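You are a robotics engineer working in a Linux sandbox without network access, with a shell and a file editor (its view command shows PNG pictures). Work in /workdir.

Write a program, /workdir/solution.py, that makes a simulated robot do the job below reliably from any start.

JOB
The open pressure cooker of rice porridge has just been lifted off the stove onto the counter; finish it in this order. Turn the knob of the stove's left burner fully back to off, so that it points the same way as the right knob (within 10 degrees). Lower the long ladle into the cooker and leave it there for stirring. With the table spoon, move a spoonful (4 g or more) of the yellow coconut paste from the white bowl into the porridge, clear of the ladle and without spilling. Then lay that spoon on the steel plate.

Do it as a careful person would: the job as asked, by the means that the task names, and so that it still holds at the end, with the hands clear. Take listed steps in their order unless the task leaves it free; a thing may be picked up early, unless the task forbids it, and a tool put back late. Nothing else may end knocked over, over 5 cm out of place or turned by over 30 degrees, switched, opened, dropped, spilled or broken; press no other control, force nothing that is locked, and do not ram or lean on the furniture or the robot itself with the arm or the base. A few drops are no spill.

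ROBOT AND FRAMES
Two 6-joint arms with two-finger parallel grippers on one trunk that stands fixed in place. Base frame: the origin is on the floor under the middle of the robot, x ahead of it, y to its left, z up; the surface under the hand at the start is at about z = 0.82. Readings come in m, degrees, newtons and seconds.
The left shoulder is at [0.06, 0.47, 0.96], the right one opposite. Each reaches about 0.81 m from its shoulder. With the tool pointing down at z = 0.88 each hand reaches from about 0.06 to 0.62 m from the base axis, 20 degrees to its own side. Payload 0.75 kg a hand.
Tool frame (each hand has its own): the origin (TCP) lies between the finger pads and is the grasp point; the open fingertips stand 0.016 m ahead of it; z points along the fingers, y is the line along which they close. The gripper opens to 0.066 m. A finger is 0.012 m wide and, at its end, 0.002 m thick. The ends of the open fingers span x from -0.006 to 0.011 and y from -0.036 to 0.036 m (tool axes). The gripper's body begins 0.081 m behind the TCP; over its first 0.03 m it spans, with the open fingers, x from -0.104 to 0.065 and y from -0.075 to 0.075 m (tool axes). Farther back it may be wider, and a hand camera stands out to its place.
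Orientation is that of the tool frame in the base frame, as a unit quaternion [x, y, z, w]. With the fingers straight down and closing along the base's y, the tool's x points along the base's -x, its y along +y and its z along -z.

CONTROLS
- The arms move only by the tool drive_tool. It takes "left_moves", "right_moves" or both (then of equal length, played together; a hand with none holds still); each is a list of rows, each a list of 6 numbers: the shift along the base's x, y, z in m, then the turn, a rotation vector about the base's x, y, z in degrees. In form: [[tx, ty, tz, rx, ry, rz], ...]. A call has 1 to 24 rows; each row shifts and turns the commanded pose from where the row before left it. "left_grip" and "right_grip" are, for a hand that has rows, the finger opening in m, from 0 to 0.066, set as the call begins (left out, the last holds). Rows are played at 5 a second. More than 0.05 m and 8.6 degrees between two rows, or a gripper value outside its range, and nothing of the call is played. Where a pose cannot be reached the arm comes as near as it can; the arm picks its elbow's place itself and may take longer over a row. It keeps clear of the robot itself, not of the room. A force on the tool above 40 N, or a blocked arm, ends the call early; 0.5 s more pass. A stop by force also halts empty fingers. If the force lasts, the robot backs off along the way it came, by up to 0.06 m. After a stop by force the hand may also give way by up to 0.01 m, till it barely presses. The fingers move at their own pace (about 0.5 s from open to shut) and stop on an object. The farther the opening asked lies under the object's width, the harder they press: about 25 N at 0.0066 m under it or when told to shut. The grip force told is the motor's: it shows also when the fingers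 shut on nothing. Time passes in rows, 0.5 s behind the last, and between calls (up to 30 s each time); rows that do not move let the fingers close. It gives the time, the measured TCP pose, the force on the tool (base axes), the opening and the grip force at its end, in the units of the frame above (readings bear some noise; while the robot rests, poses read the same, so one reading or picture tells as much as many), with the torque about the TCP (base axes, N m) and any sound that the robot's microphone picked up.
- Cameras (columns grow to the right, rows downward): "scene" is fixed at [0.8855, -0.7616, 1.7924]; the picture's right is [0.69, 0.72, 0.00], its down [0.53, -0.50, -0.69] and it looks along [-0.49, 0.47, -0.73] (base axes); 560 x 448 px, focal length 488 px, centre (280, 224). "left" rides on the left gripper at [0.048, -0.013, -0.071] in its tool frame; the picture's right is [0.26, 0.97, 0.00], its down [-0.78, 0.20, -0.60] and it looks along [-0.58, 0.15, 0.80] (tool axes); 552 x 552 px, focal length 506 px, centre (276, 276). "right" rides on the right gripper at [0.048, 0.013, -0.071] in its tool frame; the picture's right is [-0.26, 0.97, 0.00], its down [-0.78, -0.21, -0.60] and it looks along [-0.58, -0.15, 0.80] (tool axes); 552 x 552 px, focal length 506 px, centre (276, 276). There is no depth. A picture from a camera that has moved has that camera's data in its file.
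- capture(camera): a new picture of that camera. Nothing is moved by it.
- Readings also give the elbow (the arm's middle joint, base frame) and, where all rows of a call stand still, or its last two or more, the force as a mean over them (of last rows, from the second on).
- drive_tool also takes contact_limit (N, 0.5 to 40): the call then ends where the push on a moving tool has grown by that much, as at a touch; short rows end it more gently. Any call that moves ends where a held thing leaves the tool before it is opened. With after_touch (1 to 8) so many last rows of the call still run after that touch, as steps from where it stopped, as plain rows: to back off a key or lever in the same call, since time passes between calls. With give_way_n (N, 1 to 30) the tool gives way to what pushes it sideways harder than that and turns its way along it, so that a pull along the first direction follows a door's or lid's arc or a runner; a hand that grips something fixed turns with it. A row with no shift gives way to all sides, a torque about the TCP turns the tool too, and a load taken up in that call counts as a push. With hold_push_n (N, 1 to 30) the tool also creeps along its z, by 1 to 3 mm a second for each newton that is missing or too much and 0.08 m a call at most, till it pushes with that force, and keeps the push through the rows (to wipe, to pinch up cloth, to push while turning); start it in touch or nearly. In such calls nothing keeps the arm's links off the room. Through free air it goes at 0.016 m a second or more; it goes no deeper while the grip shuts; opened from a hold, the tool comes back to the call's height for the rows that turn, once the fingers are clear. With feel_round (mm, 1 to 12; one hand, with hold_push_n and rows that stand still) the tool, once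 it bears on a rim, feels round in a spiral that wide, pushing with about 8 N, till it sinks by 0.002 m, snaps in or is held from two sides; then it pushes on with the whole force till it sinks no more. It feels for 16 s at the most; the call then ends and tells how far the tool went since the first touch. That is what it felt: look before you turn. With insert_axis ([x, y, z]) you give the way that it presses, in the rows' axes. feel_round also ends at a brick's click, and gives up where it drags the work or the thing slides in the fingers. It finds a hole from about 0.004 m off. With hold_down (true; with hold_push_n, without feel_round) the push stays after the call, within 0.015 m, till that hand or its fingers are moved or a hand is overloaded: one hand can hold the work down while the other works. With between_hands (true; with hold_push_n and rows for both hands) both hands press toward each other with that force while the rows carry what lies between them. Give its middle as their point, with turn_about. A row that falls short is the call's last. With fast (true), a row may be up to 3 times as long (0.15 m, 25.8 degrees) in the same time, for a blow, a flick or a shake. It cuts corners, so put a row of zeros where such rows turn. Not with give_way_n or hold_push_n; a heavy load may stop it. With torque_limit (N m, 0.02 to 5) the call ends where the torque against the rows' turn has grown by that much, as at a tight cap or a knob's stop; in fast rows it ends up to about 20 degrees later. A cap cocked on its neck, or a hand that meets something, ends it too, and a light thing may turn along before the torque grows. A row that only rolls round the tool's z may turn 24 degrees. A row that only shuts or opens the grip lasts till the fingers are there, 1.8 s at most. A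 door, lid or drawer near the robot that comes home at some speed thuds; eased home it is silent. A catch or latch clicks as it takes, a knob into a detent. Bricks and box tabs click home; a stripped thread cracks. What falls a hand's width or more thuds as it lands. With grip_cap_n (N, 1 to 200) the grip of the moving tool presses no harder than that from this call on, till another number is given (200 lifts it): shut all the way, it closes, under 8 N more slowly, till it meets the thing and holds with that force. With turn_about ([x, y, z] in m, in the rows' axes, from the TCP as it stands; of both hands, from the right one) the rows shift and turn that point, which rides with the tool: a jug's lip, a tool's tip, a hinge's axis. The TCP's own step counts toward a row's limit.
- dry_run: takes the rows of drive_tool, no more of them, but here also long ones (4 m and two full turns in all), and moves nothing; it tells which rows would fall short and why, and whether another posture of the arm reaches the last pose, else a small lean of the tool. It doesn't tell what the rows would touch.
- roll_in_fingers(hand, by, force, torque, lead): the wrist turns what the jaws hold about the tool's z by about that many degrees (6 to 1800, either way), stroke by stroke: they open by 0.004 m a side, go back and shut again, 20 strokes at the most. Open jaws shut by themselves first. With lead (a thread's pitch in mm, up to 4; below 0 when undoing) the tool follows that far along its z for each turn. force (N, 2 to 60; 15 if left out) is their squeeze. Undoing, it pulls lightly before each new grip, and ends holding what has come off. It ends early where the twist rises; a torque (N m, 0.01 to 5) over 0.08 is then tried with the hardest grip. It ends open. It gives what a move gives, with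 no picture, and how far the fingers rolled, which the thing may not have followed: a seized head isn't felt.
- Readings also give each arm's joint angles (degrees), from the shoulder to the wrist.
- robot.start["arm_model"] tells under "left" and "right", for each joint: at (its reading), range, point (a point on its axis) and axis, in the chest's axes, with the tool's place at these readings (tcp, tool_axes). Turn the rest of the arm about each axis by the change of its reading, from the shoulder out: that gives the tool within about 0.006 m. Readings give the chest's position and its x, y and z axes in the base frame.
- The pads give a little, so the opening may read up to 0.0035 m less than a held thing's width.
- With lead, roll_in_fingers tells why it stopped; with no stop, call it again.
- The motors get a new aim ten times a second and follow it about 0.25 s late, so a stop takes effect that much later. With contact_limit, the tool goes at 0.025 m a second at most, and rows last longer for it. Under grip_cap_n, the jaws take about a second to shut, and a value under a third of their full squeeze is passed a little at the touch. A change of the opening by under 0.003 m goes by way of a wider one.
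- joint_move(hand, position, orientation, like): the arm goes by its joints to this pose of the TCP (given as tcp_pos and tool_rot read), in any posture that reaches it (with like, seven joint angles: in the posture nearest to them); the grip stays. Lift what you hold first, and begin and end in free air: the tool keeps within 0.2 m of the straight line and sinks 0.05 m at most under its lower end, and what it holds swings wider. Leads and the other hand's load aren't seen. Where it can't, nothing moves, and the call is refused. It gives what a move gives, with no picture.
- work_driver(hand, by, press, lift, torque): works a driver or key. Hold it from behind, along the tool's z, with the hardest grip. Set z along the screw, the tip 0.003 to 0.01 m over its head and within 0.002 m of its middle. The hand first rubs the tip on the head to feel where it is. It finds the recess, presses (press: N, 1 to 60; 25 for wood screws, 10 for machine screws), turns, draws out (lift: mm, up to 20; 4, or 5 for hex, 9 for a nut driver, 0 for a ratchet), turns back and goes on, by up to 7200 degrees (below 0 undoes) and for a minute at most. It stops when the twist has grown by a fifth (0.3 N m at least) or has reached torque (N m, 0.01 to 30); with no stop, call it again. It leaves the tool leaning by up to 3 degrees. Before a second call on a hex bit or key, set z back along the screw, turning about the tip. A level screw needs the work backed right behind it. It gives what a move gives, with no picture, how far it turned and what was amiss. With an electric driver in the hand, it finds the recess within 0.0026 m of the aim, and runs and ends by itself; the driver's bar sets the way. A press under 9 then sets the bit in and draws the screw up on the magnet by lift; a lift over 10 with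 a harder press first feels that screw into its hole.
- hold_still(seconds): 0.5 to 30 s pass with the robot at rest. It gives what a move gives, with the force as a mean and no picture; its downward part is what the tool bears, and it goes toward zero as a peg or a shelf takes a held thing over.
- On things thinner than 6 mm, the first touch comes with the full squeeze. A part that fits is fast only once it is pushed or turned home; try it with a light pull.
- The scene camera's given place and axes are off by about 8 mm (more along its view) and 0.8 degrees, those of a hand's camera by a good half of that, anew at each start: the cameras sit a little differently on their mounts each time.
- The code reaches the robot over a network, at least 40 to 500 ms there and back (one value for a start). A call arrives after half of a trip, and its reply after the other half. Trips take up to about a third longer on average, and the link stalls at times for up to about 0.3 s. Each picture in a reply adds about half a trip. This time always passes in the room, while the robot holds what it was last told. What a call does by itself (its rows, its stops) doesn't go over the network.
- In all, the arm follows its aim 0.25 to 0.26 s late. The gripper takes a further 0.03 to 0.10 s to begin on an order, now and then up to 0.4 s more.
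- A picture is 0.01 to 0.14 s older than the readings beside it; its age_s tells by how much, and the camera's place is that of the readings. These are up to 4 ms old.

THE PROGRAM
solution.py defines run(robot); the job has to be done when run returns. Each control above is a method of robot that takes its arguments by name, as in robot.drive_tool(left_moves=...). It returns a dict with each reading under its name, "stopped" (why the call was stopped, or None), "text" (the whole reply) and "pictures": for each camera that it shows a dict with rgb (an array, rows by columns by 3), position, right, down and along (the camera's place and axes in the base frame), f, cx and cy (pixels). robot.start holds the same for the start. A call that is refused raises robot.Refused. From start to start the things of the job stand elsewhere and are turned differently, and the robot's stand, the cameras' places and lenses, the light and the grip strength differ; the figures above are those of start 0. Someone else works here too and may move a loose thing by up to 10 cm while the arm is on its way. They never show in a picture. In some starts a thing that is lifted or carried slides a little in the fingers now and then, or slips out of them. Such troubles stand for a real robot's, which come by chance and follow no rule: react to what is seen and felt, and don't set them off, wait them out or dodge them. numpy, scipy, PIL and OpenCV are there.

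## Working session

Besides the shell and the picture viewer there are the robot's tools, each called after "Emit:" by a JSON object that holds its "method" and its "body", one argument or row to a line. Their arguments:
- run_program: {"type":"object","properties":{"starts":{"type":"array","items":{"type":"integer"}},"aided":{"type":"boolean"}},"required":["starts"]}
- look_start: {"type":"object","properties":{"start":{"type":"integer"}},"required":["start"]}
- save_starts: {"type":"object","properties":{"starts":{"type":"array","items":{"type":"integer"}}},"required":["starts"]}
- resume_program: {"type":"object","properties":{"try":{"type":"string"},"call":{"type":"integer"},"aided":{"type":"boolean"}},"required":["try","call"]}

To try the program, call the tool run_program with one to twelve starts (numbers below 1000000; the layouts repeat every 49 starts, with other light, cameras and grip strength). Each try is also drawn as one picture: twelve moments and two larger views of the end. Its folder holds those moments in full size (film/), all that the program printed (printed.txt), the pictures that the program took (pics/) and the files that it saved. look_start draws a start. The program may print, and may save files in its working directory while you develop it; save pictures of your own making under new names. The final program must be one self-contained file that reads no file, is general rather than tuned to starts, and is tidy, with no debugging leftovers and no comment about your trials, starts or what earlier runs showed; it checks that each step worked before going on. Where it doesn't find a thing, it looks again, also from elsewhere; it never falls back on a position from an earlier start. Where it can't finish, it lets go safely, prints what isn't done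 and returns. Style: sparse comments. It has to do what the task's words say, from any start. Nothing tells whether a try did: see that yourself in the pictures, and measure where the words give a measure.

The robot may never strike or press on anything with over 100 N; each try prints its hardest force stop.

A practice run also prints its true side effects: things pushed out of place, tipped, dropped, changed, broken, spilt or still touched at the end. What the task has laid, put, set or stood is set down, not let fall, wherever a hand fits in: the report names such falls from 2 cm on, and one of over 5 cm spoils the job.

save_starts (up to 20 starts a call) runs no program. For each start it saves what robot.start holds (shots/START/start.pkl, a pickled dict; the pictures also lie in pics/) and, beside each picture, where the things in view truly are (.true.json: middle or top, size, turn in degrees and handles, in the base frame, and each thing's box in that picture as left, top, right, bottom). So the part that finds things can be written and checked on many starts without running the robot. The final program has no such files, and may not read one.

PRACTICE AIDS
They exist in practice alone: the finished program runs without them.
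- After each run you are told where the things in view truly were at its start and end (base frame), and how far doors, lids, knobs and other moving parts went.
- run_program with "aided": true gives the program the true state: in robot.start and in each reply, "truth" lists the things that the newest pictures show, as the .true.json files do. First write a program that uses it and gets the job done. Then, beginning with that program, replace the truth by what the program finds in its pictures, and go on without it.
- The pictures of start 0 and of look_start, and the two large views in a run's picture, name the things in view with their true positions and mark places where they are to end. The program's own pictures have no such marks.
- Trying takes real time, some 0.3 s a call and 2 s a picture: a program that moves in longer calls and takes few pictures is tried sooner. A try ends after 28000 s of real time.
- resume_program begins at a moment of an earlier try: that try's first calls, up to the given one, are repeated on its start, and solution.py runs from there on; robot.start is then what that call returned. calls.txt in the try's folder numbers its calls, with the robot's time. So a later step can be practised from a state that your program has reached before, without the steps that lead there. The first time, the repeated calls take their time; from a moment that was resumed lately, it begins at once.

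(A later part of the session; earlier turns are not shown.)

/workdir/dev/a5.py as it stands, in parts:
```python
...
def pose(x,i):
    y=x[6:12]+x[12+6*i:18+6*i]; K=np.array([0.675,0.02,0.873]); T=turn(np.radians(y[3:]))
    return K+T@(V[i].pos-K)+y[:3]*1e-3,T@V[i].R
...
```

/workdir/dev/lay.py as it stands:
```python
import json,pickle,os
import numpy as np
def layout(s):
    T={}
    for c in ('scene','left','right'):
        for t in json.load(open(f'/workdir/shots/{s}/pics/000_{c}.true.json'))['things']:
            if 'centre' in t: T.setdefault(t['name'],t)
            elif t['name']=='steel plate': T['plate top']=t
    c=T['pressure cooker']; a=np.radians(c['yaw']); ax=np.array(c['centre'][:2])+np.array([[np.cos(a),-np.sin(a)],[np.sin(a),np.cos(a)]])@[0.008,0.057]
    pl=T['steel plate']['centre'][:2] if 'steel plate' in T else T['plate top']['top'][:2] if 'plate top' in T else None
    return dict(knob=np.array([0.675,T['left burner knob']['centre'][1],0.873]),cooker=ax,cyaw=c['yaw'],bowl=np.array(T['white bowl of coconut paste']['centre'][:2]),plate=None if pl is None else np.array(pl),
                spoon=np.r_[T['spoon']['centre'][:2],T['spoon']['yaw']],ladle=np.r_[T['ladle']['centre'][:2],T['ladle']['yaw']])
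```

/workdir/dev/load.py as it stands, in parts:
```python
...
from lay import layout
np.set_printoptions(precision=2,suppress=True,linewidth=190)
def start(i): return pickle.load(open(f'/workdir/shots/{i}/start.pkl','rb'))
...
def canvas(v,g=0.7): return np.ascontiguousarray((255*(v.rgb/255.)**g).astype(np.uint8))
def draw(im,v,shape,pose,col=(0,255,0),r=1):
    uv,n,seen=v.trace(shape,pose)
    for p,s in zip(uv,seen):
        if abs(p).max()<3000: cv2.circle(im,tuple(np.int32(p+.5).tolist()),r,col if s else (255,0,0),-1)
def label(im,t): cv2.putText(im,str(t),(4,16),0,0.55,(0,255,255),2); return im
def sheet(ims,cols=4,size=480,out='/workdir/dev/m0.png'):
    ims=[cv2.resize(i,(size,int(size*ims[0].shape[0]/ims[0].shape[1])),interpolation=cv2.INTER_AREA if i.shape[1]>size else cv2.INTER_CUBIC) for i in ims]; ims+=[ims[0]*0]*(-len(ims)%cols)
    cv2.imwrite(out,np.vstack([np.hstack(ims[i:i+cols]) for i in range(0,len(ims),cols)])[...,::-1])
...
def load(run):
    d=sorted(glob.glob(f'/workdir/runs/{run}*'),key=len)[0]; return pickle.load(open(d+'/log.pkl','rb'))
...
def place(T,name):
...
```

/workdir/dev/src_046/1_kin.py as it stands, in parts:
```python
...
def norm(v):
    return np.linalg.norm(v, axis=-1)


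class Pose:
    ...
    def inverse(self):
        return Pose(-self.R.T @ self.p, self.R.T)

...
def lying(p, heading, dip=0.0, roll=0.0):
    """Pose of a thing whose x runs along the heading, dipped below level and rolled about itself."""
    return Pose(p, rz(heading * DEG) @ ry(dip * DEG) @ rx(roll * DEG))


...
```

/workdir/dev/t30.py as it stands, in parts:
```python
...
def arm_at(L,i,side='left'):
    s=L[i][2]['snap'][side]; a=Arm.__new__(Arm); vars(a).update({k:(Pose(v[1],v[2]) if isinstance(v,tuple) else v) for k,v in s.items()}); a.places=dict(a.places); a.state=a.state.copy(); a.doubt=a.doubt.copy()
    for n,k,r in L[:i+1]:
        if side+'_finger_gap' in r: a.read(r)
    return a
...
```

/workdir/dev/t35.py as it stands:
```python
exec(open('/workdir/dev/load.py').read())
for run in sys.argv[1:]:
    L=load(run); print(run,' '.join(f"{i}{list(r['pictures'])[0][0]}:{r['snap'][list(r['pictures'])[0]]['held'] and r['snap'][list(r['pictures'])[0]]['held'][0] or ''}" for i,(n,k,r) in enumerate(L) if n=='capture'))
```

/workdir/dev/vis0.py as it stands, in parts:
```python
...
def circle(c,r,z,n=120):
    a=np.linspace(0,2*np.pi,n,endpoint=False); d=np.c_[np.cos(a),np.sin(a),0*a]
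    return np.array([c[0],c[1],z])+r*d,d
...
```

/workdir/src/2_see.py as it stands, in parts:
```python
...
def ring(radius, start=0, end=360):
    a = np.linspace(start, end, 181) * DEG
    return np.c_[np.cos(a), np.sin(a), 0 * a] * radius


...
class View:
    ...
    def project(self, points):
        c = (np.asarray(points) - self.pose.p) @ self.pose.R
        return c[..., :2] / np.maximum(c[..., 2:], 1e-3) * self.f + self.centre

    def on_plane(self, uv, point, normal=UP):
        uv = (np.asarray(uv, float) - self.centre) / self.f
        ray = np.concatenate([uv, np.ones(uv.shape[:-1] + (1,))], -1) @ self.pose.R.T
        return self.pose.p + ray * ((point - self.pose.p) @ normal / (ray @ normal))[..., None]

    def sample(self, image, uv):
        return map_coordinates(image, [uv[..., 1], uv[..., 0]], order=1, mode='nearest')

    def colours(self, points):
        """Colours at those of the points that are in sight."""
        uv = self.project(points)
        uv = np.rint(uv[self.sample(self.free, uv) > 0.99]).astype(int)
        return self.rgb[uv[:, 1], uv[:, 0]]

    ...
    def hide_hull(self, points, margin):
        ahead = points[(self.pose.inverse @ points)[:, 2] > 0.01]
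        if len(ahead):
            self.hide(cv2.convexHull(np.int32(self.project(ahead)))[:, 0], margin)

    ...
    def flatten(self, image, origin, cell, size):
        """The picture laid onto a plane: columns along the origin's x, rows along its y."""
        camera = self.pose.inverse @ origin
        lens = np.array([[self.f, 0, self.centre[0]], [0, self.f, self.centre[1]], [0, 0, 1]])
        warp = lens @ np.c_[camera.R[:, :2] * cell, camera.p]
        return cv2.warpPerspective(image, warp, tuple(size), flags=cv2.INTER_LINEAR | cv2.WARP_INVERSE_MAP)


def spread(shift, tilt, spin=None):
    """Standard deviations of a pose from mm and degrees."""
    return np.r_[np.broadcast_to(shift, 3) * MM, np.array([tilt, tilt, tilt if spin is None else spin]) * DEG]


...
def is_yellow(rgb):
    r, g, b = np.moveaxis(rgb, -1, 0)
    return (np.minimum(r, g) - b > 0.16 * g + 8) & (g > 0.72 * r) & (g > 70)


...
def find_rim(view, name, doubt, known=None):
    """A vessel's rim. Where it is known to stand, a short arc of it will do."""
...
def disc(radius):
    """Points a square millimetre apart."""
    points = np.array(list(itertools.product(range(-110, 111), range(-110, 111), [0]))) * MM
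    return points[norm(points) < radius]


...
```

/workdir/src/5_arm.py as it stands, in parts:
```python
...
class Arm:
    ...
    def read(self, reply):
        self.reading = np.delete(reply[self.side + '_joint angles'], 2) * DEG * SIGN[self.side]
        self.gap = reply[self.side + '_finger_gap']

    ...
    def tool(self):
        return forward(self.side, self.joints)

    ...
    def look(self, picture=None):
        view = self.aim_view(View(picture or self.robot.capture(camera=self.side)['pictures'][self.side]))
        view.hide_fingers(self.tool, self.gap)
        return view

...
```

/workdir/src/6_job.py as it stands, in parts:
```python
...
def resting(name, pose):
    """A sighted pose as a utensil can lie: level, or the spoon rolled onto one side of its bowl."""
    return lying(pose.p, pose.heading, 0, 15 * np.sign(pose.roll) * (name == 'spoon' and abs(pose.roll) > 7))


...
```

Emit:
{"method": "resume_program", "body": {
  "try": "047_start25",
  "call": 70,
  "aided": true
}}

```text
start 25: the program ran to its end; ended at 137 s after 0 calls; force stops 0; side effects: spilled 9 ml or g; paste spoon is still touched; something was spilt; picture: runs/054_start25/film.png
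truly, at the start (base frame, m): left burner knob middle [0.666, 0.02, 0.873], turned to 90.0 degrees (shut 0.0, open 180.0); ladle middle [0.298, -0.397, 0.825], turned -89.0 degrees; pressure cooker middle [0.432, -0.177, 0.89], turned 0.0 degrees; spoon middle [0.293, 0.12, 0.829], turned -89.0 degrees; white bowl of coconut paste middle [0.474, 0.098, 0.85], turned 98.0 degrees; steel plate top [0.352, 0.428, 0.821], turned 55.0 degrees
truly, at the end (base frame, m): left burner knob middle [0.666, 0.02, 0.873], turned to -0.0 degrees (shut 0.0, open 180.0); ladle middle [0.408, -0.17, 0.929], turned -126.0 degrees; pressure cooker middle [0.432, -0.177, 0.89], turned 0.0 degrees; spoon middle [0.431, 0.133, 0.958], turned -41.0 degrees; white bowl of coconut paste middle [0.479, 0.093, 0.85], turned 97.0 degrees; steel plate top [0.352, 0.428, 0.821], turned 55.0 degrees; steel plate middle [0.352, 0.428, 0.83], turned 55.0 degrees; pressure weight middle [0.735, 0.265, 0.837], turned -90.0 degrees; lighter button middle [0.717, -0.132, 0.916], slid to -0.0 (shut 0.0, open 0.014); steel bowl middle [0.585, 0.51, 0.845], turned -90.0 degrees; right burner knob middle [0.666, -0.291, 0.873], turned to 0.0 degrees (shut 0.0, open 180.0); gas lighter middle [0.805, -0.139, 0.915], turned -94.0 degrees; left burner head middle [0.844, 0.05, 0.914], turned -90.0 degrees; left pan support middle [0.844, 0.05, 0.919], turned -90.0 degrees
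truly, parts that move: left burner knob turns from 0 (shut) to 180 (open) degrees: 90 at the start, -0 to 90 on the way, -0 at the end; lighter button slides from 0 (shut) to 14 (open) mm: -0 at the start, -0 to -0 on the way, -0 at the end; right burner knob turns from 0 (shut) to 180 (open) degrees: 0 at the start, 0 to 0 on the way, 0 at the end
```

```bash
cd /workdir/dev; cat > t40.py <<'E'
exec(open('/workdir/dev/t30.py').read().split("if __name__")[0])
# collect right-camera pictures of the spoon over the bowl
W={('047_start28',58):2,('047_start28',74):5,('047_start27',83):6,('047_start1',67):7,('047_start26',60):10,('047_start25',70):9,('047_start22',62):8}
out=[]
for d in sorted(glob.glob('/workdir/runs/0[34]*_start*')):
  run=d.split('/')[-1]
  try: L=pickle.load(open(d+'/log.pkl','rb'))
  except Exception: continue
  T={}; last=-9
  for i,(n,k,r) in enumerate(L):
    for t in r.get('truth',[]):
        if 'centre' in t: T[t['name']]=t
    if n=='capture' and 'right' in r['pictures']:
        t=[t for t in r.get('truth',[]) if t['name']=='spoon']
        if not t or t[0]['centre'][2]<.87 or t[0]['tilt']>40: continue
        t=t[0]; v=View(r['pictures']['right']); s=lying(t['centre'],t['yaw'],t['tilt'])@[.062,0,.004]
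        if norm((s-place(T,'bowl'))[:2])>.05 or norm(s-v.pose.p)>.4: continue
        b=find_rim(v,'bowl',np.diag(spread([25,25,6],3)**2))
        if b: out.append(dict(run=run,i=i,pic=r['pictures']['right'],scoop=s+b.p-place(T,'bowl'),bowl=b.p,yaw=t['yaw'],w=W.get((run,i))))
pickle.dump(out,open('lumps.pkl','wb')); print(len(out),[(o['run'],o['i'],o['w']) for o in out])
E
python3 t40.py
cat > t41.py <<'E'
exec(open('/workdir/dev/load.py').read())
D=pickle.load(open('lumps.pkl','rb')); ims=[]
for o in D:
    if o['w'] is None: continue
    v=View(o['pic']); window=Pose(o['scoop']-v.pose.R@[.04,.03,0],v.pose.R)
    im=v.flatten(v.rgb,window,MM/6,(480,360)).astype(np.uint8)[::-1,::-1].copy()
    for x in range(0,480,60): im[-8:,x]=255
    ims.append(label(im,f"{o['run']} {o['i']} {o['w']} g"))
sheet(ims,3,480)
E
python3 t41.py
```

```text
50 [('030_start14', 107, None), ('030_start16', 74, None), ('030_start5', 75, None), ('033_start15', 13, None), ('034_start15', 4, None), ('034_start15', 9, None), ('034_start15', 12, None), ('034_start15', 15, None), ('034_start15', 18, None), ('034_start15', 21, None), ('034_start15', 24, None), ('037_start12', 24, None), ('037_start12', 30, None), ('037_start15', 24, None), ('037_start15', 31, None), ('038_start12', 26, None), ('038_start12', 33, None), ('038_start6', 24, None), ('038_start6', 31, None), ('039_start0', 63, None), ('039_start13', 110, None), ('039_start2', 71, None), ('039_start3', 81, None), ('039_start4', 79, None), ('039_start8', 102, None), ('047_start1', 67, 7), ('047_start1', 75, None), ('047_start1', 83, None), ('047_start19', 63, None), ('047_start19', 71, None), ('047_start19', 79, None), ('047_start21', 72, None), ('047_start22', 62, 8), ('047_start22', 71, None), ('047_start22', 80, None), ('047_start22', 97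, None), ('047_start22', 106, None), ('047_start22', 114, None), ('047_start25', 70, 9), ('047_start26', 60, 10), ('047_start26', 68, None), ('047_start27', 74, None), ('047_start27', 83, 6), ('047_start27', 92, None), ('047_start28', 58, 2), ('047_start28', 66, None), ('047_start28', 74, 5), ('047_start28', 94, None), ('047_start28', 103, None), ('047_start28', 112, None)]
```

View /workdir/dev/m0.png

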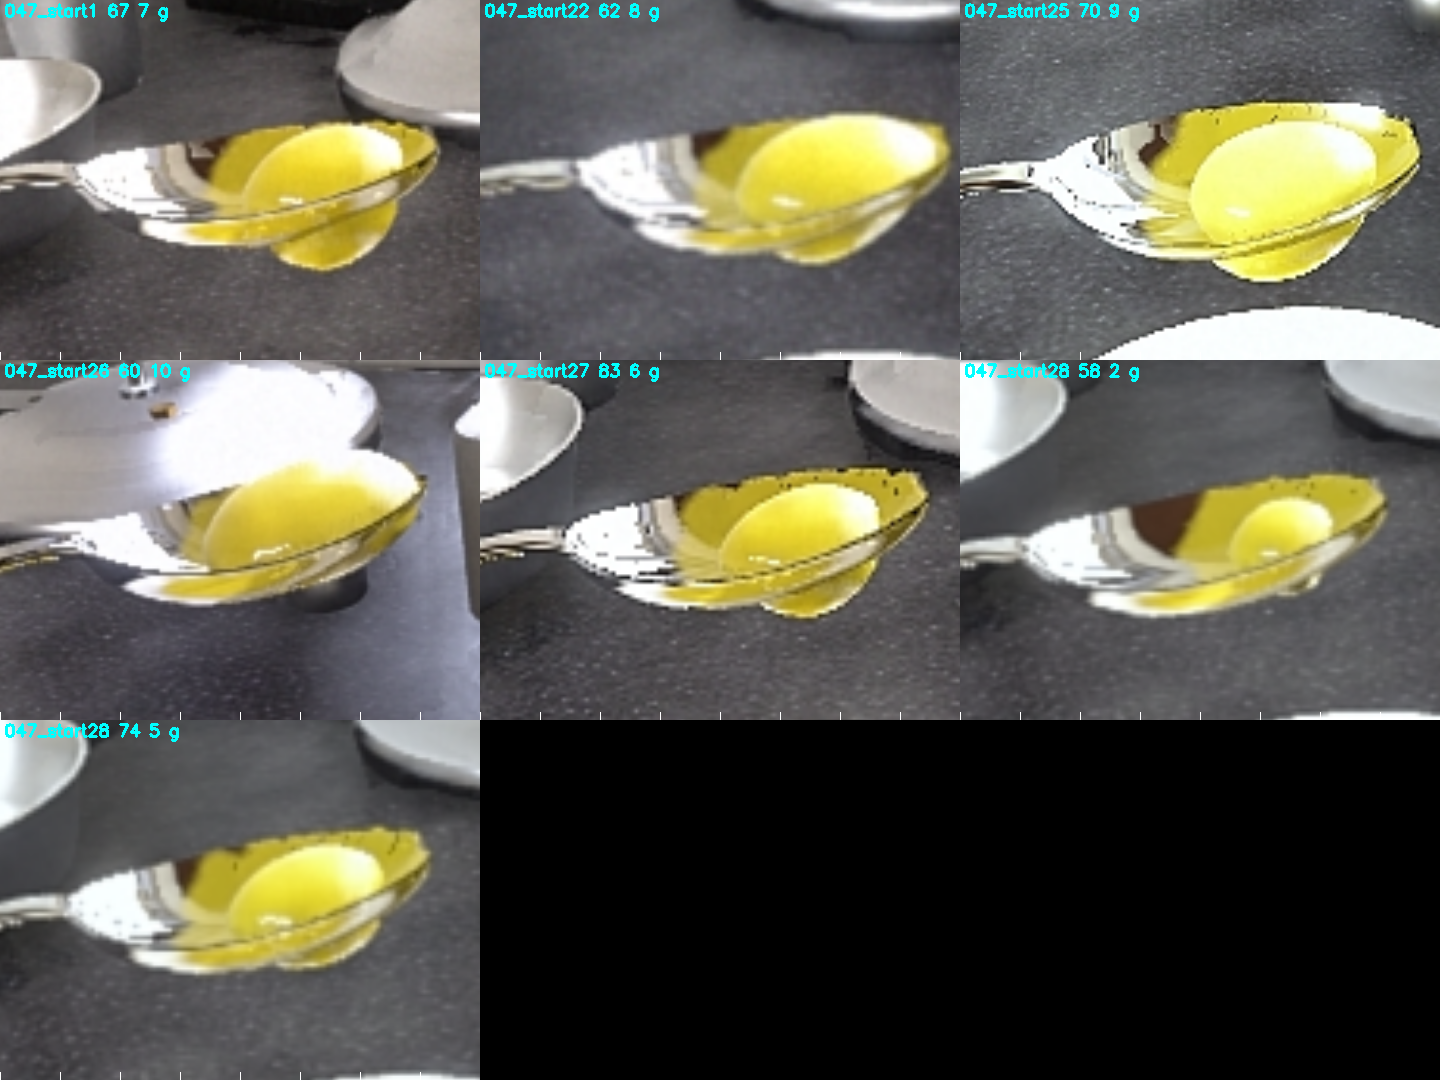

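```bash
cd /workdir/dev; cat > t42.py <<'E'
exec(open('/workdir/dev/load.py').read())
D=pickle.load(open('lumps.pkl','rb')); ims=[]
def lump(view, scoop, heading, bowl):
    paste = view.colours(bowl + disc(0.035) - UP * 0.03)
    level = np.median(paste[is_yellow(paste), 1]) if is_yellow(paste).any() else 220
    view.hide_hull(bowl + ring(RIM_RADIUS['bowl']), 0)
    sight = (scoop - view.pose.p) / norm(scoop - view.pose.p)
    along = lying((0,0,0),heading,-TILT).R[:,0]; along = along - sight * (along @ sight); along/=norm(along)
    up = np.cross(along, sight); up*=np.sign(up[2])
    plane = Pose(scoop, np.c_[along, up, sight])
    a = np.linspace(-5,185,20)*DEG
    arc = np.c_[np.cos(a), 0.6*np.sin(a), 0*a]; out=np.c_[.6*np.cos(a), np.sin(a), 0*a]; out/=norm(out)[:,None]
    middles = np.array(list(itertools.product(np.arange(-16,28,1.), np.arange(-12,12.1,.7), [0])))*MM
    rgb=cv2.GaussianBlur(view.rgb,(0,0),.7); grey=rgb.mean(2); yellow=np.float32(is_yellow(rgb))*view.free
    best=(0,0,None)
    for half in np.arange(7,21.5,1)*MM:
        rim = middles[:,None]+arc*half
        inner, outer, core = (view.project(plane@p) for p in (rim-out*.0009, rim+out*.0009, middles[:,None]+arc*half*.5))
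        edge=np.clip((view.sample(grey,inner)-view.sample(grey,outer))/level/.1,0,1)
        bright=np.clip((view.sample(rgb[...,1],inner)/level-.72)/.12,0,1)
        score=(edge*bright).mean(1)*view.sample(yellow,core).mean(1)
        k=score.argmax()
        if score[k]>best[0]: best=score[k],half,plane@rim[k]
    return best,level
TILT=8
for o in D[int(sys.argv[1]):int(sys.argv[2])]:
    v=View(o['pic']); window=Pose(o['scoop']-v.pose.R@[.04,.03,0],v.pose.R)
    (s,h,rim),level=lump(v,o['scoop'],o['yaw'],o['bowl'])
    im=v.flatten(v.rgb,window,MM/4,(320,240)).astype(np.uint8)
    if rim is not None:
      for p in (window.inverse@v.on_plane(v.project(rim),window.p,window.R[:,2]))[:,:2]*4000: cv2.circle(im,tuple(np.int32(p).tolist()),2,(255,0,0),-1)
    ims.append(label(im[::-1,::-1].copy(),f"{o['run'][1:3]}.{o['run'][9:]}.{o['i']} {o['w'] or ''} s{s:.2f} L{h*2000:.0f} {level:.0f}"))
sheet(ims,5,320)
E
time python3 t42.py 0 50
```

```text
real	0m8.599s
user	0m8.498s
sys	0m0.229s
```

View /workdir/dev/m0.png

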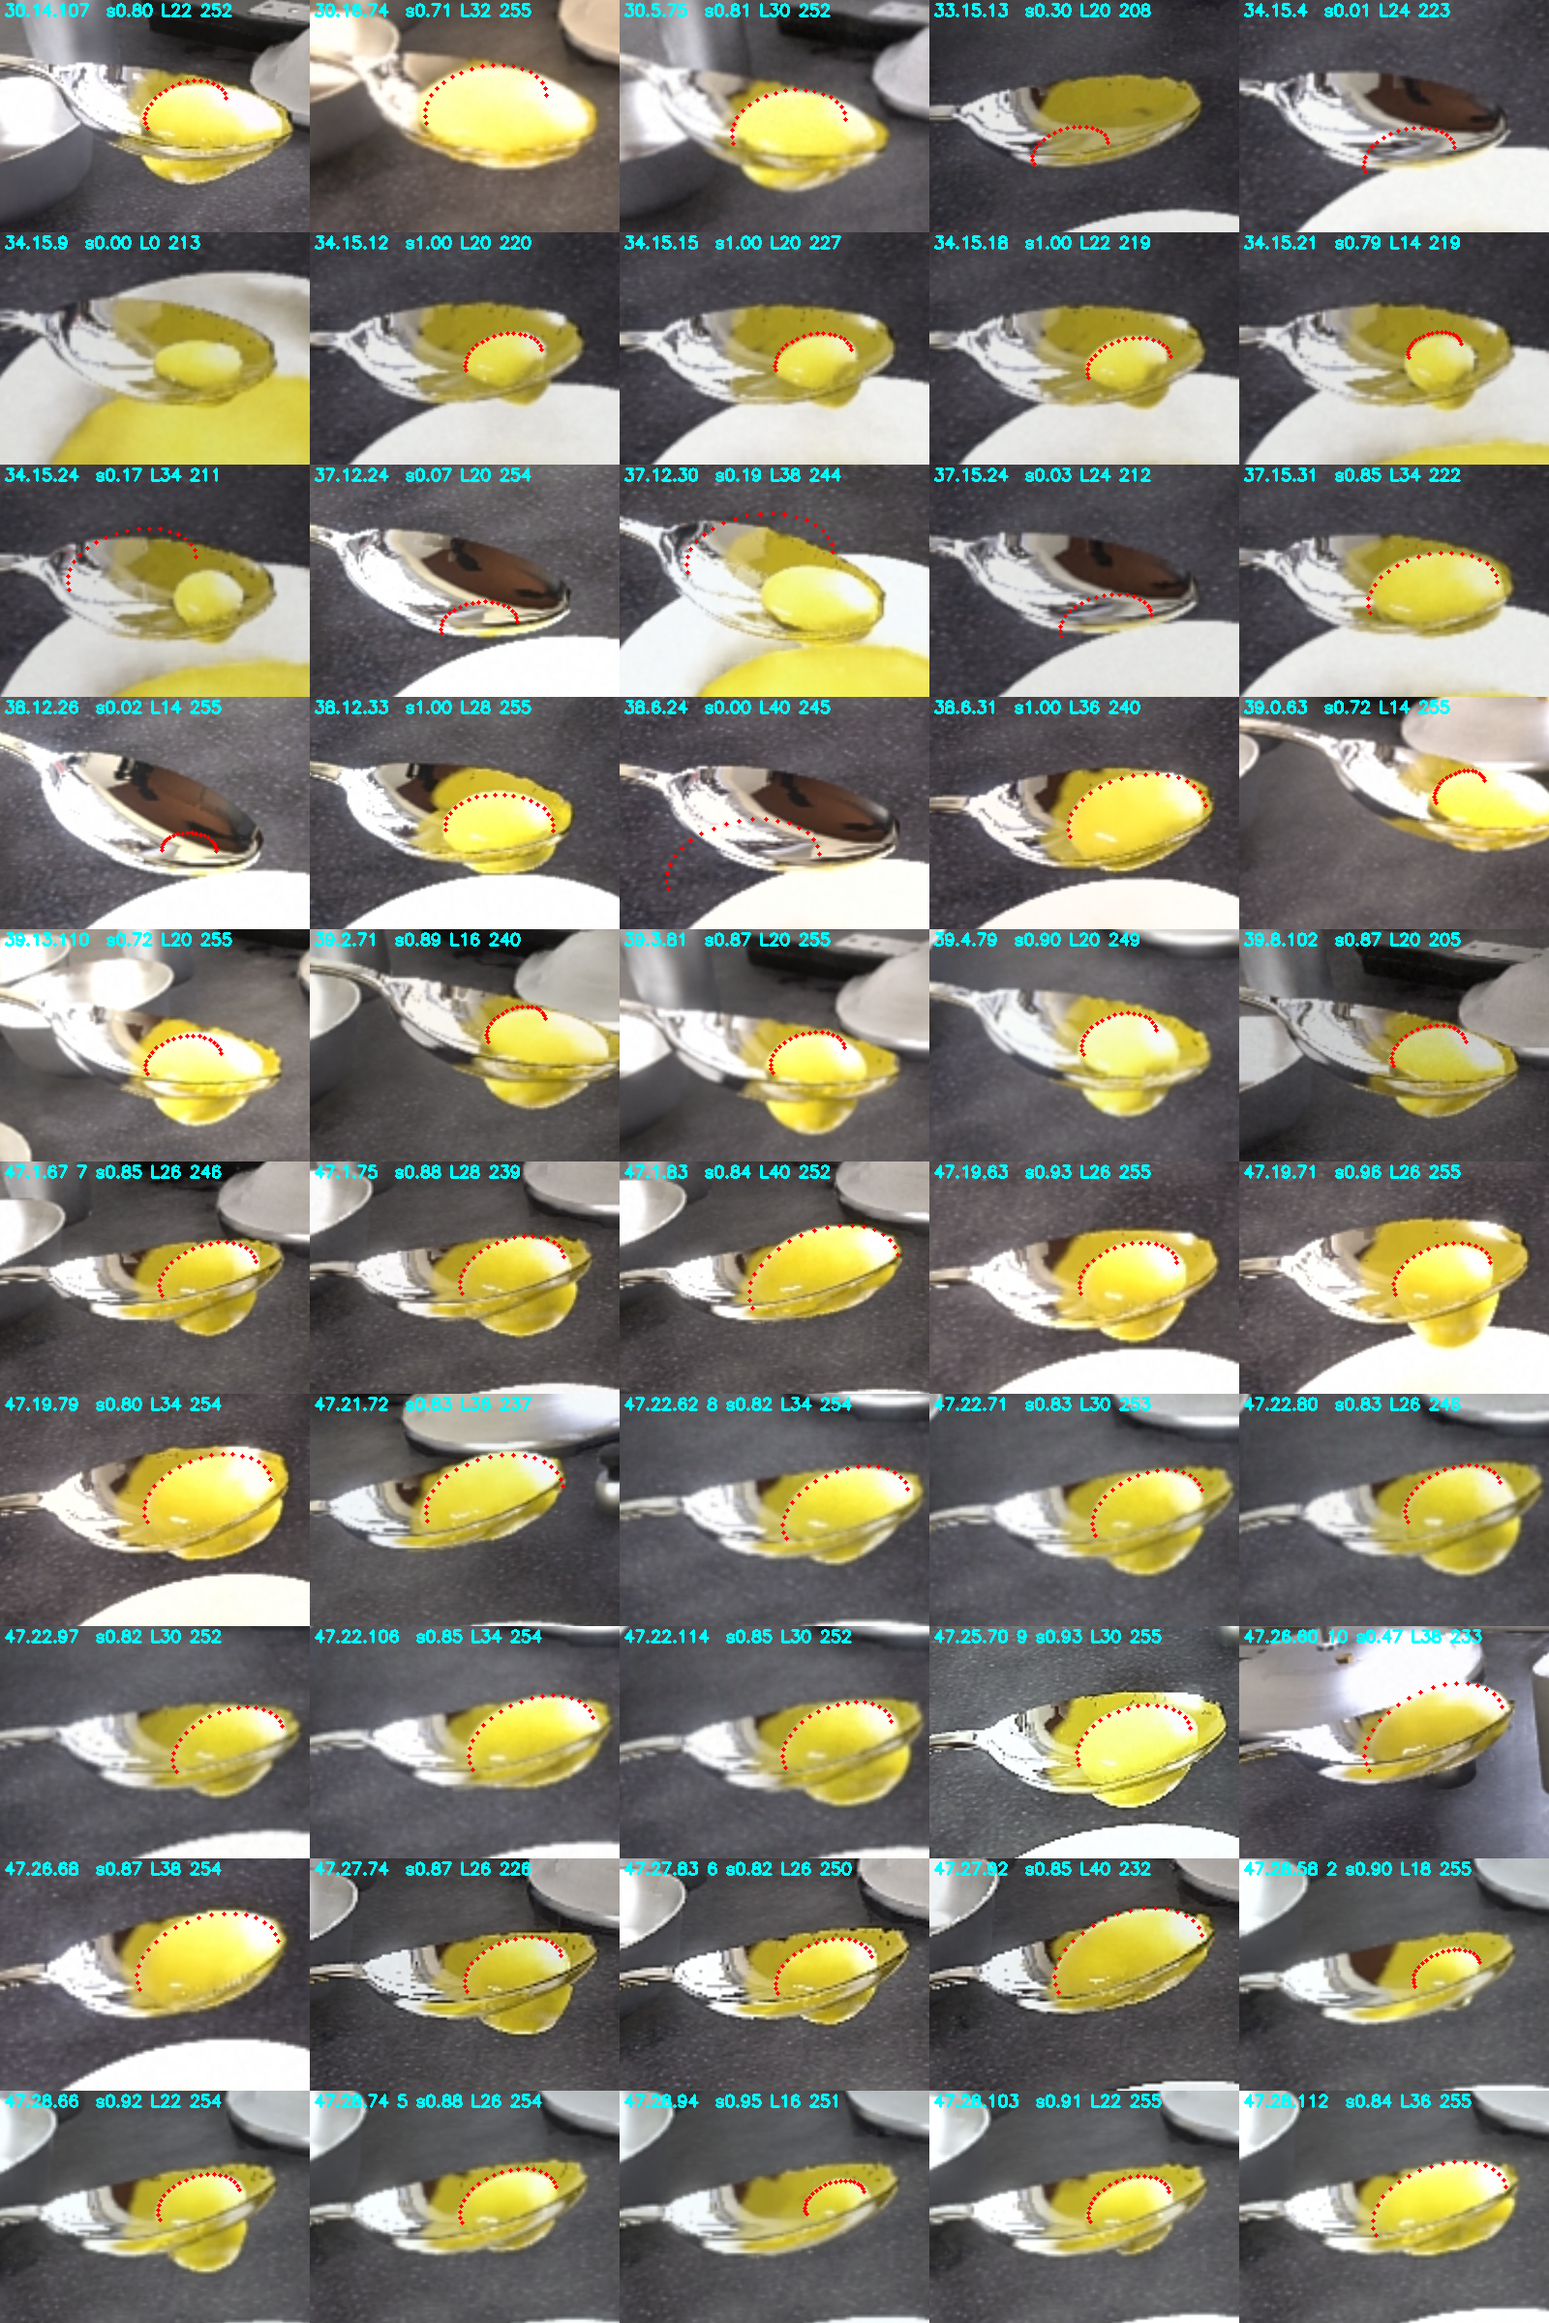

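```bash
cd /workdir/dev; cat t30.py; cat > t43.py <<'E'
exec(open('/workdir/dev/t30.py').read().split("if __name__")[0])
# t43.py run name a b : utensil in the tool frame per call
run,name,a,b=sys.argv[1],sys.argv[2],int(sys.argv[3]),int(sys.argv[4]); L=load(run); side='left' if name=='spoon' else 'right'
for i in range(a,min(b+1,len(L))):
    n,k,r=L[i]
    if n=='capture': print(i,'capture',list(r['pictures'])); continue
    if side+'_moves' not in k: print(i,'other'); continue
    arm=arm_at(L,i,side); t=[t for t in r.get('truth',[]) if t['name']==name]
    s=f"{i} t{r['t']} n{len(k[side+'_moves'])} grip {k.get(side+'_grip')} cl {k.get('contact_limit')} gap {arm.gap*1e3:.1f} gf {r[side+'_gripper_force']} tips {arm.tool@TIP*1e3} F {np.array(r[side+'_force'])}"
    if t: t=t[0]; s+=f" | in tool {arm.tool.inverse@t['centre']*1e3} c {np.array(t['centre'])*1e3} yaw {t['yaw']} tilt {t['tilt']}"
    print(s, (r['stopped'] or '')[:40])
E
sed -i 's/precision=2/precision=1/' load.py; python3 t43.py 047_start24 spoon 48 64; python3 t43.py 047_start28 spoon 42 51;  python3 t43.py 047_start19 spoon 86 102
```

```text
exec(open('/workdir/dev/load.py').read())
def arm_at(L,i,side='left'):
    s=L[i][2]['snap'][side]; a=Arm.__new__(Arm); vars(a).update({k:(Pose(v[1],v[2]) if isinstance(v,tuple) else v) for k,v in s.items()}); a.places=dict(a.places); a.state=a.state.copy(); a.doubt=a.doubt.copy()
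    for n,k,r in L[:i+1]:
        if side+'_finger_gap' in r: a.read(r)
    return a
if __name__=='__main__':
  ims=[]
  for run in sys.argv[1:]:
    L=load(run)
    for i,(n,k,r) in enumerate(L):
        if n=='capture' and 'left' in r['pictures'] and i<16:
            a=arm_at(L,i); v=a.look(r['pictures']['left']); before=a.places.get('knob')
            d=find_dial(v,a.sighting_doubt(before),before) if before is not None else None
            im=canvas(v,.55)
            if d:
                for p in [*HIGH_ENDS,OFF_LABEL,[0,0,0],[FIN_FRONT,0,0]]: cv2.circle(im,tuple(np.int32(v.project(d@p)+.5).tolist()),2,(0,255,0),-1)
                raw=(d.p-before)*1e3; f=a.survey(v,'knob')['knob']
                print(run,i,'raw-prior',raw,'post seen-place',(f.p-a.places['knob'])*1e3,'tilt',rotvec(f.R)/DEG,'sd',np.sqrt(np.diag(np.linalg.inv(d.information+np.diag(spread(300,1.5)**-2))))[:3]*1e3,'sup',d.support,d.angle and round(d.angle),'place',a.places['knob'][:2]*1e3,a.state[:6]/DEG)
            for e in finger_edges(a.gap):
                for p in e[1:3]: cv2.circle(im,tuple(np.int32(v.project(a.tool@p)+.5).tolist()),2,(255,0,0),-1)
            if i>2: ims.append(label(im[::-1,::-1].copy(),f'{run} {i}'))
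    print('mount',(a.mount.p-MOUNT['left'].p)*1e3)
  sheet(ims[:8],4,450)
48 t75.0 n1 grip None cl None gap 66.0 gf 0.0 tips [243.1 202.3 893.7] F [ 1.  -2.9 -4.2] | in tool [-67.   16.5  84.5] c [241. 127. 829.] yaw -91.0 tilt 0 
49 t76.1 n1 grip 0.066 cl None gap 66.0 gf 0.1 tips [243.7 202.6 893.9] F [ 8.4 -9.6 -1.6] | in tool [-67.4  14.8  84.9] c [241. 127. 829.] yaw -91.0 tilt 0 
50 capture ['left']
51 t79.1 n6 grip 0.066 cl None gap 66.0 gf 0.1 tips [242.4 139.9 916. ] F [ 8.6 -9.8 -1.7] | in tool [50.8 -0.7 89.8] c [241. 127. 829.] yaw -91.0 tilt 0 
52 t80.5 n4 grip None cl None gap 66.0 gf 0.1 tips [243.2 142.  852.2] F [ 3.3 -0.7  5.2] | in tool [ 7.3 -2.  43.3] c [241. 127. 829.] yaw -91.0 tilt 0 
53 capture ['left']
54 t82.0 n3 grip 0.026119865748110545 cl None gap 26.0 gf 0.0 tips [245.2 123.6 831.5] F [-7.4  9.2  4.2] | in tool [ 7.1 -4.2 15.6] c [241. 127. 829.] yaw -91.0 tilt 0 
55 t83.6 n5 grip None cl 7 gap 26.3 gf 0.2 tips [245.3 123.5 823.3] F [ 1.9  0.6 -2. ] | in tool [ 1.6 -4.4  9.5] c [241. 127. 829.] yaw -91.0 tilt 0 stopped in row 4 (left hand): the force 
56 t85.0 n3 grip 0 cl None gap 5.2 gf 32.9 tips [244.5 123.  823.4] F [ 0.7 -1.6  0.4] | in tool [ 2.2 -1.5  9.2] c [243. 127. 829.] yaw -94.0 tilt 13 
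57 t86.5 n4 grip None cl None gap 5.2 gf 32.8 tips [242.4 125.5 874. ] F [ -2.    0.4 -10. ] | in tool [ 2.4 -1.5  8.5] c [241. 130. 880.] yaw -94.0 tilt 13 
58 t88.3 n6 grip None cl None gap 1.2 gf 32.8 tips [398.1 223.4 967.8] F [-0.7  0.4 -9.1] | in tool [ 0.2 -3.1  1.8] c [394. 224. 982.] yaw -64.0 tilt 93 
59 capture ['left']
60 t90.5 n6 grip None cl None gap 1.2 gf 33.5 tips [398.2 225.  925. ] F [-13.4   9.9  -5. ] | in tool [-0.2 -1.7  1.9] c [399. 221. 939.] yaw -66.0 tilt 95 
61 t95.8 n24 grip None cl None gap 1.0 gf 33.3 tips [398.7 221.9 898.4] F [ 5.6 -5.2  3.2] | in tool [-0.9 -2.5  1.4] c [399. 217. 913.] yaw -65.0 tilt 94 
62 t100.2 n19 grip None cl None gap 0.0 gf 30.4 tips [405.5 217.3 914. ] F [13.3 -8.  -1.4] | in tool [-3.7 -3.3 -0.3] c [400. 219. 931.] yaw -63.0 tilt 89 
63 t102.2 n7 grip 0.066 cl None gap 65.8 gf 0.0 tips [210.2 406.9 982.1] F [ 9.3 -2.4  4.5] | in tool [-259.2  -55.5  147.6] c [412. 213. 878.] yaw -67.0 tilt 34 
64 capture ['left']
42 capture ['left']
43 t71.3 n6 grip 0.066 cl None gap 65.7 gf 0.0 tips [250.2 151.  892.1] F [  9.6 -10.7  -3.3] | in tool [ -9.6  -6.8 111.4] c [262.  79. 829.] yaw -74.0 tilt 0 
44 t72.8 n4 grip None cl None gap 65.7 gf 0.0 tips [262.9 109.3 847.9] F [-5.4 11.4  3.6] | in tool [-6.  -8.9 49.5] c [262.  79. 829.] yaw -74.0 tilt 0 
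45 capture ['left']
46 t74.5 n3 grip 0.026119865748110548 cl None gap 25.7 gf 0.0 tips [269.5  78.4 840.5] F [-5.8 10.7  3.7] | in tool [12.6 -7.1 22.9] c [262.  79. 829.] yaw -74.0 tilt 0 
47 t76.2 n5 grip None cl 7 gap 25.7 gf 0.1 tips [269.6  77.2 829.1] F [ 1.4  0.5 -1.6] | in tool [ 5.9 -6.9 13.6] c [262.  79. 829.] yaw -74.0 tilt 0 stopped in row 5 (left hand): the force 
48 t77.7 n3 grip 0 cl None gap 6.8 gf 33.3 tips [268.7  76.6 829.2] F [-2.3  1.   0.3] | in tool [ 6.3 -6.8 13.3] c [261.  79. 829.] yaw -74.0 tilt 0 
49 t79.4 n5 grip None cl None gap 6.8 gf 33.0 tips [259.4 115.4 866. ] F [  6.4 -12.5  -7.5] | in tool [ 2.5 -6.3 13.6] c [253. 115. 868.] yaw -74.0 tilt 1 
50 t81.7 n8 grip None cl None gap 6.8 gf 33.4 tips [430.8 221.2 967.1] F [-12.1   8.4  -5.1] | in tool [ 1.5 -4.5 14.6] c [429. 217. 969.] yaw -34.0 tilt 17 
51 capture ['left']
86 t171.2 n21 grip None cl None gap 7.3 gf 26.8 tips [ 345.3    0.8 1074.4] F [-1.3  0.3 -9.1] | in tool [-3.6  0.9 19.4] c [ 350.   -5. 1075.] yaw -57.0 tilt 14 
87 other
88 capture ['right']
89 t176.0 n11 grip None cl None gap 7.5 gf 27.0 tips [353.3 434.2 953.2] F [11.3  3.6 -1.3] | in tool [-2.5 -0.2 17.8] c [355. 429. 955.] yaw -69.0 tilt 9 
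90 capture ['left']
91 t181.4 n19 grip None cl None gap 7.5 gf 26.7 tips [ 144.5  404.8 1035.1] F [-1.1 -4.9  7.6] | in tool [-4.1  3.  17.1] c [ 151.  408. 1038.] yaw 1.0 tilt 10 
92 capture ['left']
93 t187.1 n21 grip None cl None gap 7.5 gf 27.1 tips [326.1 453.3 951.7] F [1.9 1.8 7. ] | in tool [-0.4 -1.6 18.2] c [326. 449. 952.] yaw -69.0 tilt 9 
94 capture ['left']
95 t193.3 n23 grip None cl None gap 7.5 gf 27.5 tips [ 122.5  414.3 1031.8] F [-2.9 -5.8  5.3] | in tool [-1.5  3.2 19.7] c [ 128.  418. 1031.] yaw 4.0 tilt 13 
96 capture ['left']
97 t199.3 n22 grip None cl None gap 7.0 gf 26.7 tips [335.8 458.2 953.4] F [2.5 0.7 5.4] | in tool [ 4.  -2.1 18.2] c [334. 457. 951.] yaw -68.0 tilt 14 
98 t200.6 n2 grip None cl None gap 7.0 gf 27.2 tips [334.6 458.8 895. ] F [1.  0.7 5.8] | in tool [ 6.5 -2.  17.1] c [332. 460. 892.] yaw -68.0 tilt 17 
99 t202.3 n4 grip None cl None gap 7.0 gf 26.9 tips [334.4 457.3 844.4] F [1.7 2.8 7.6] | in tool [ 5.  -2.  16.2] c [332. 458. 843.] yaw -68.0 tilt 10 
100 t203.8 n3 grip None cl None gap 6.8 gf 26.6 tips [338.2 457.1 834.5] F [-0.2  3.2 17.9] | in tool [ 0.6 -3.9 10.9] c [334. 457. 840.] yaw -69.0 tilt 6 
101 t205.5 n3 grip 0.0288 cl None gap 28.6 gf 0.1 tips [335.3 457.  829.2] F [1.4 2.3 5.9] | in tool [-3.4 -1.2  7.2] c [334. 457. 840.] yaw -69.0 tilt 6 
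102 t207.6 n6 grip None cl None gap 28.6 gf 0.0 tips [332.9 472.6 893.1] F [ -0.2  -2.3 -10.4] | in tool [24.1 -4.3 66.9] c [334. 457. 840.] yaw -69.0 tilt 6 
```

```bash
cd /workdir/dev; cat > t44.py <<'E'
exec(open('/workdir/dev/t30.py').read().split("if __name__")[0])
# t44.py name run:i,j,k ... : replay sightings (far, far, near)
name=sys.argv[1]; side='left' if name=='spoon' else 'right'; ims=[]
for a in sys.argv[2:]:
    run,idx=a.split(':'); L=load(run); thing=None; idx=list(map(int,idx.split(',')))
    for i in idx:
        arm=arm_at(L,i,side); v=arm.look(L[i][2]['pictures'][side]); near=thing if i==idx[-1] else None
        p=Job.sight(None,arm,v,name,near); t=[t for t in L[i][2]['truth'] if t['name']==name]
        im=canvas(v)
        if near: draw(im,v,SHAPES[name],near,(0,120,255))
        if p:
            draw(im,v,SHAPES[name],p); thing=resting(name,p)
            if t: t=t[0]; T=lying(np.r_[t['centre'][:2],COUNTER],t['yaw']+180*(name=='ladle')); print(run,i,'err in thing',(T.inverse@p.p)*1e3,round(p.heading-T.heading,1),'roll',round(p.roll),'sup',round(p.support,2),'sd',np.sqrt(np.diag(T.R.T@np.linalg.inv(p.information+np.diag(spread(300,3)**-2))[:3,:3]@T.R))*1e3)
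        ims.append(label(im[::-1,::-1].copy(),f'{run} {i}'))
sheet(ims,3,500)
E
python3 t35.py 047_start24 047_start28 047_start22| cut -c1-900
```

```text
047_start24 2l: 4l: 7l: 11l: 14l: 18r: 20r: 22r: 25r: 31r:l 39l: 41l: 43l: 45l: 47l: 50l: 53l: 59l:s 64l: 66l: 68l: 70l: 72l: 74l: 76l: 78l: 80l: 82l: 84l: 86l: 88l: 90l:
047_start28 2l: 4l: 7l: 11r: 13r: 15r: 18r: 24r:l 26r:l 34l: 36l: 38l: 40l: 42l: 45l: 51l:s 58r: 60l:s 66r: 68l:s 74r: 76r: 78l:s 83r: 85l:s 94r: 96l:s 103r: 105l:s 112r: 114r: 116l:s 121r: 123l:s 130l:
047_start22 2l: 4l: 7l: 11r: 13r: 15r: 18r: 24r:l 26r:l 34l: 36l: 38l: 40l: 42l: 44l: 46l: 49l: 55l:s 62r: 64l:s 71r: 73l:s 80r: 82r: 84l:s 89r: 91l:s 97r: 99l:s 106r: 108l:s 114r: 116r: 118l:s 123r: 125l:s 132l:
```

```bash
cd /workdir/dev; python3 t44.py spoon 047_start24:47,50,53 047_start28:40,42,45 047_start22:44,46,49
```

```text
047_start24 47 err in thing [-0.  -1.   2.5] -0.7 roll -2 sup 0.85 sd [0.6 0.2 0.9]
047_start24 50 err in thing [ 0.1 -1.5  2.1] -0.6 roll -2 sup 0.86 sd [0.6 0.2 0.9]
047_start24 53 err in thing [17.2  2.1 -4.1] -0.3 roll -2 sup 0.7 sd [2.  0.3 0.7]
047_start28 40 err in thing [-1.9  5.3  6.9] -0.4 roll -3 sup 0.88 sd [1.3 0.7 2.8]
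047_start28 42 err in thing [0.9 7.2 3.1] -0.7 roll -2 sup 0.91 sd [0.8 0.2 1. ]
047_start28 45 err in thing [17.1  6.   4.9] -1.0 roll -1 sup 0.8 sd [2.  0.2 0.5]
047_start22 44 err in thing [-3.6 -7.5  3.2] 0.6 roll 1 sup 0.91 sd [2.  1.3 3.4]
047_start22 46 err in thing [-1.4 -4.8  2.5] -0.0 roll -2 sup 0.94 sd [0.6 0.2 1. ]
047_start22 49 err in thing [-0.3 -4.6 -2.2] -0.3 roll -2 sup 0.76 sd [1.2 0.2 0.6]
```

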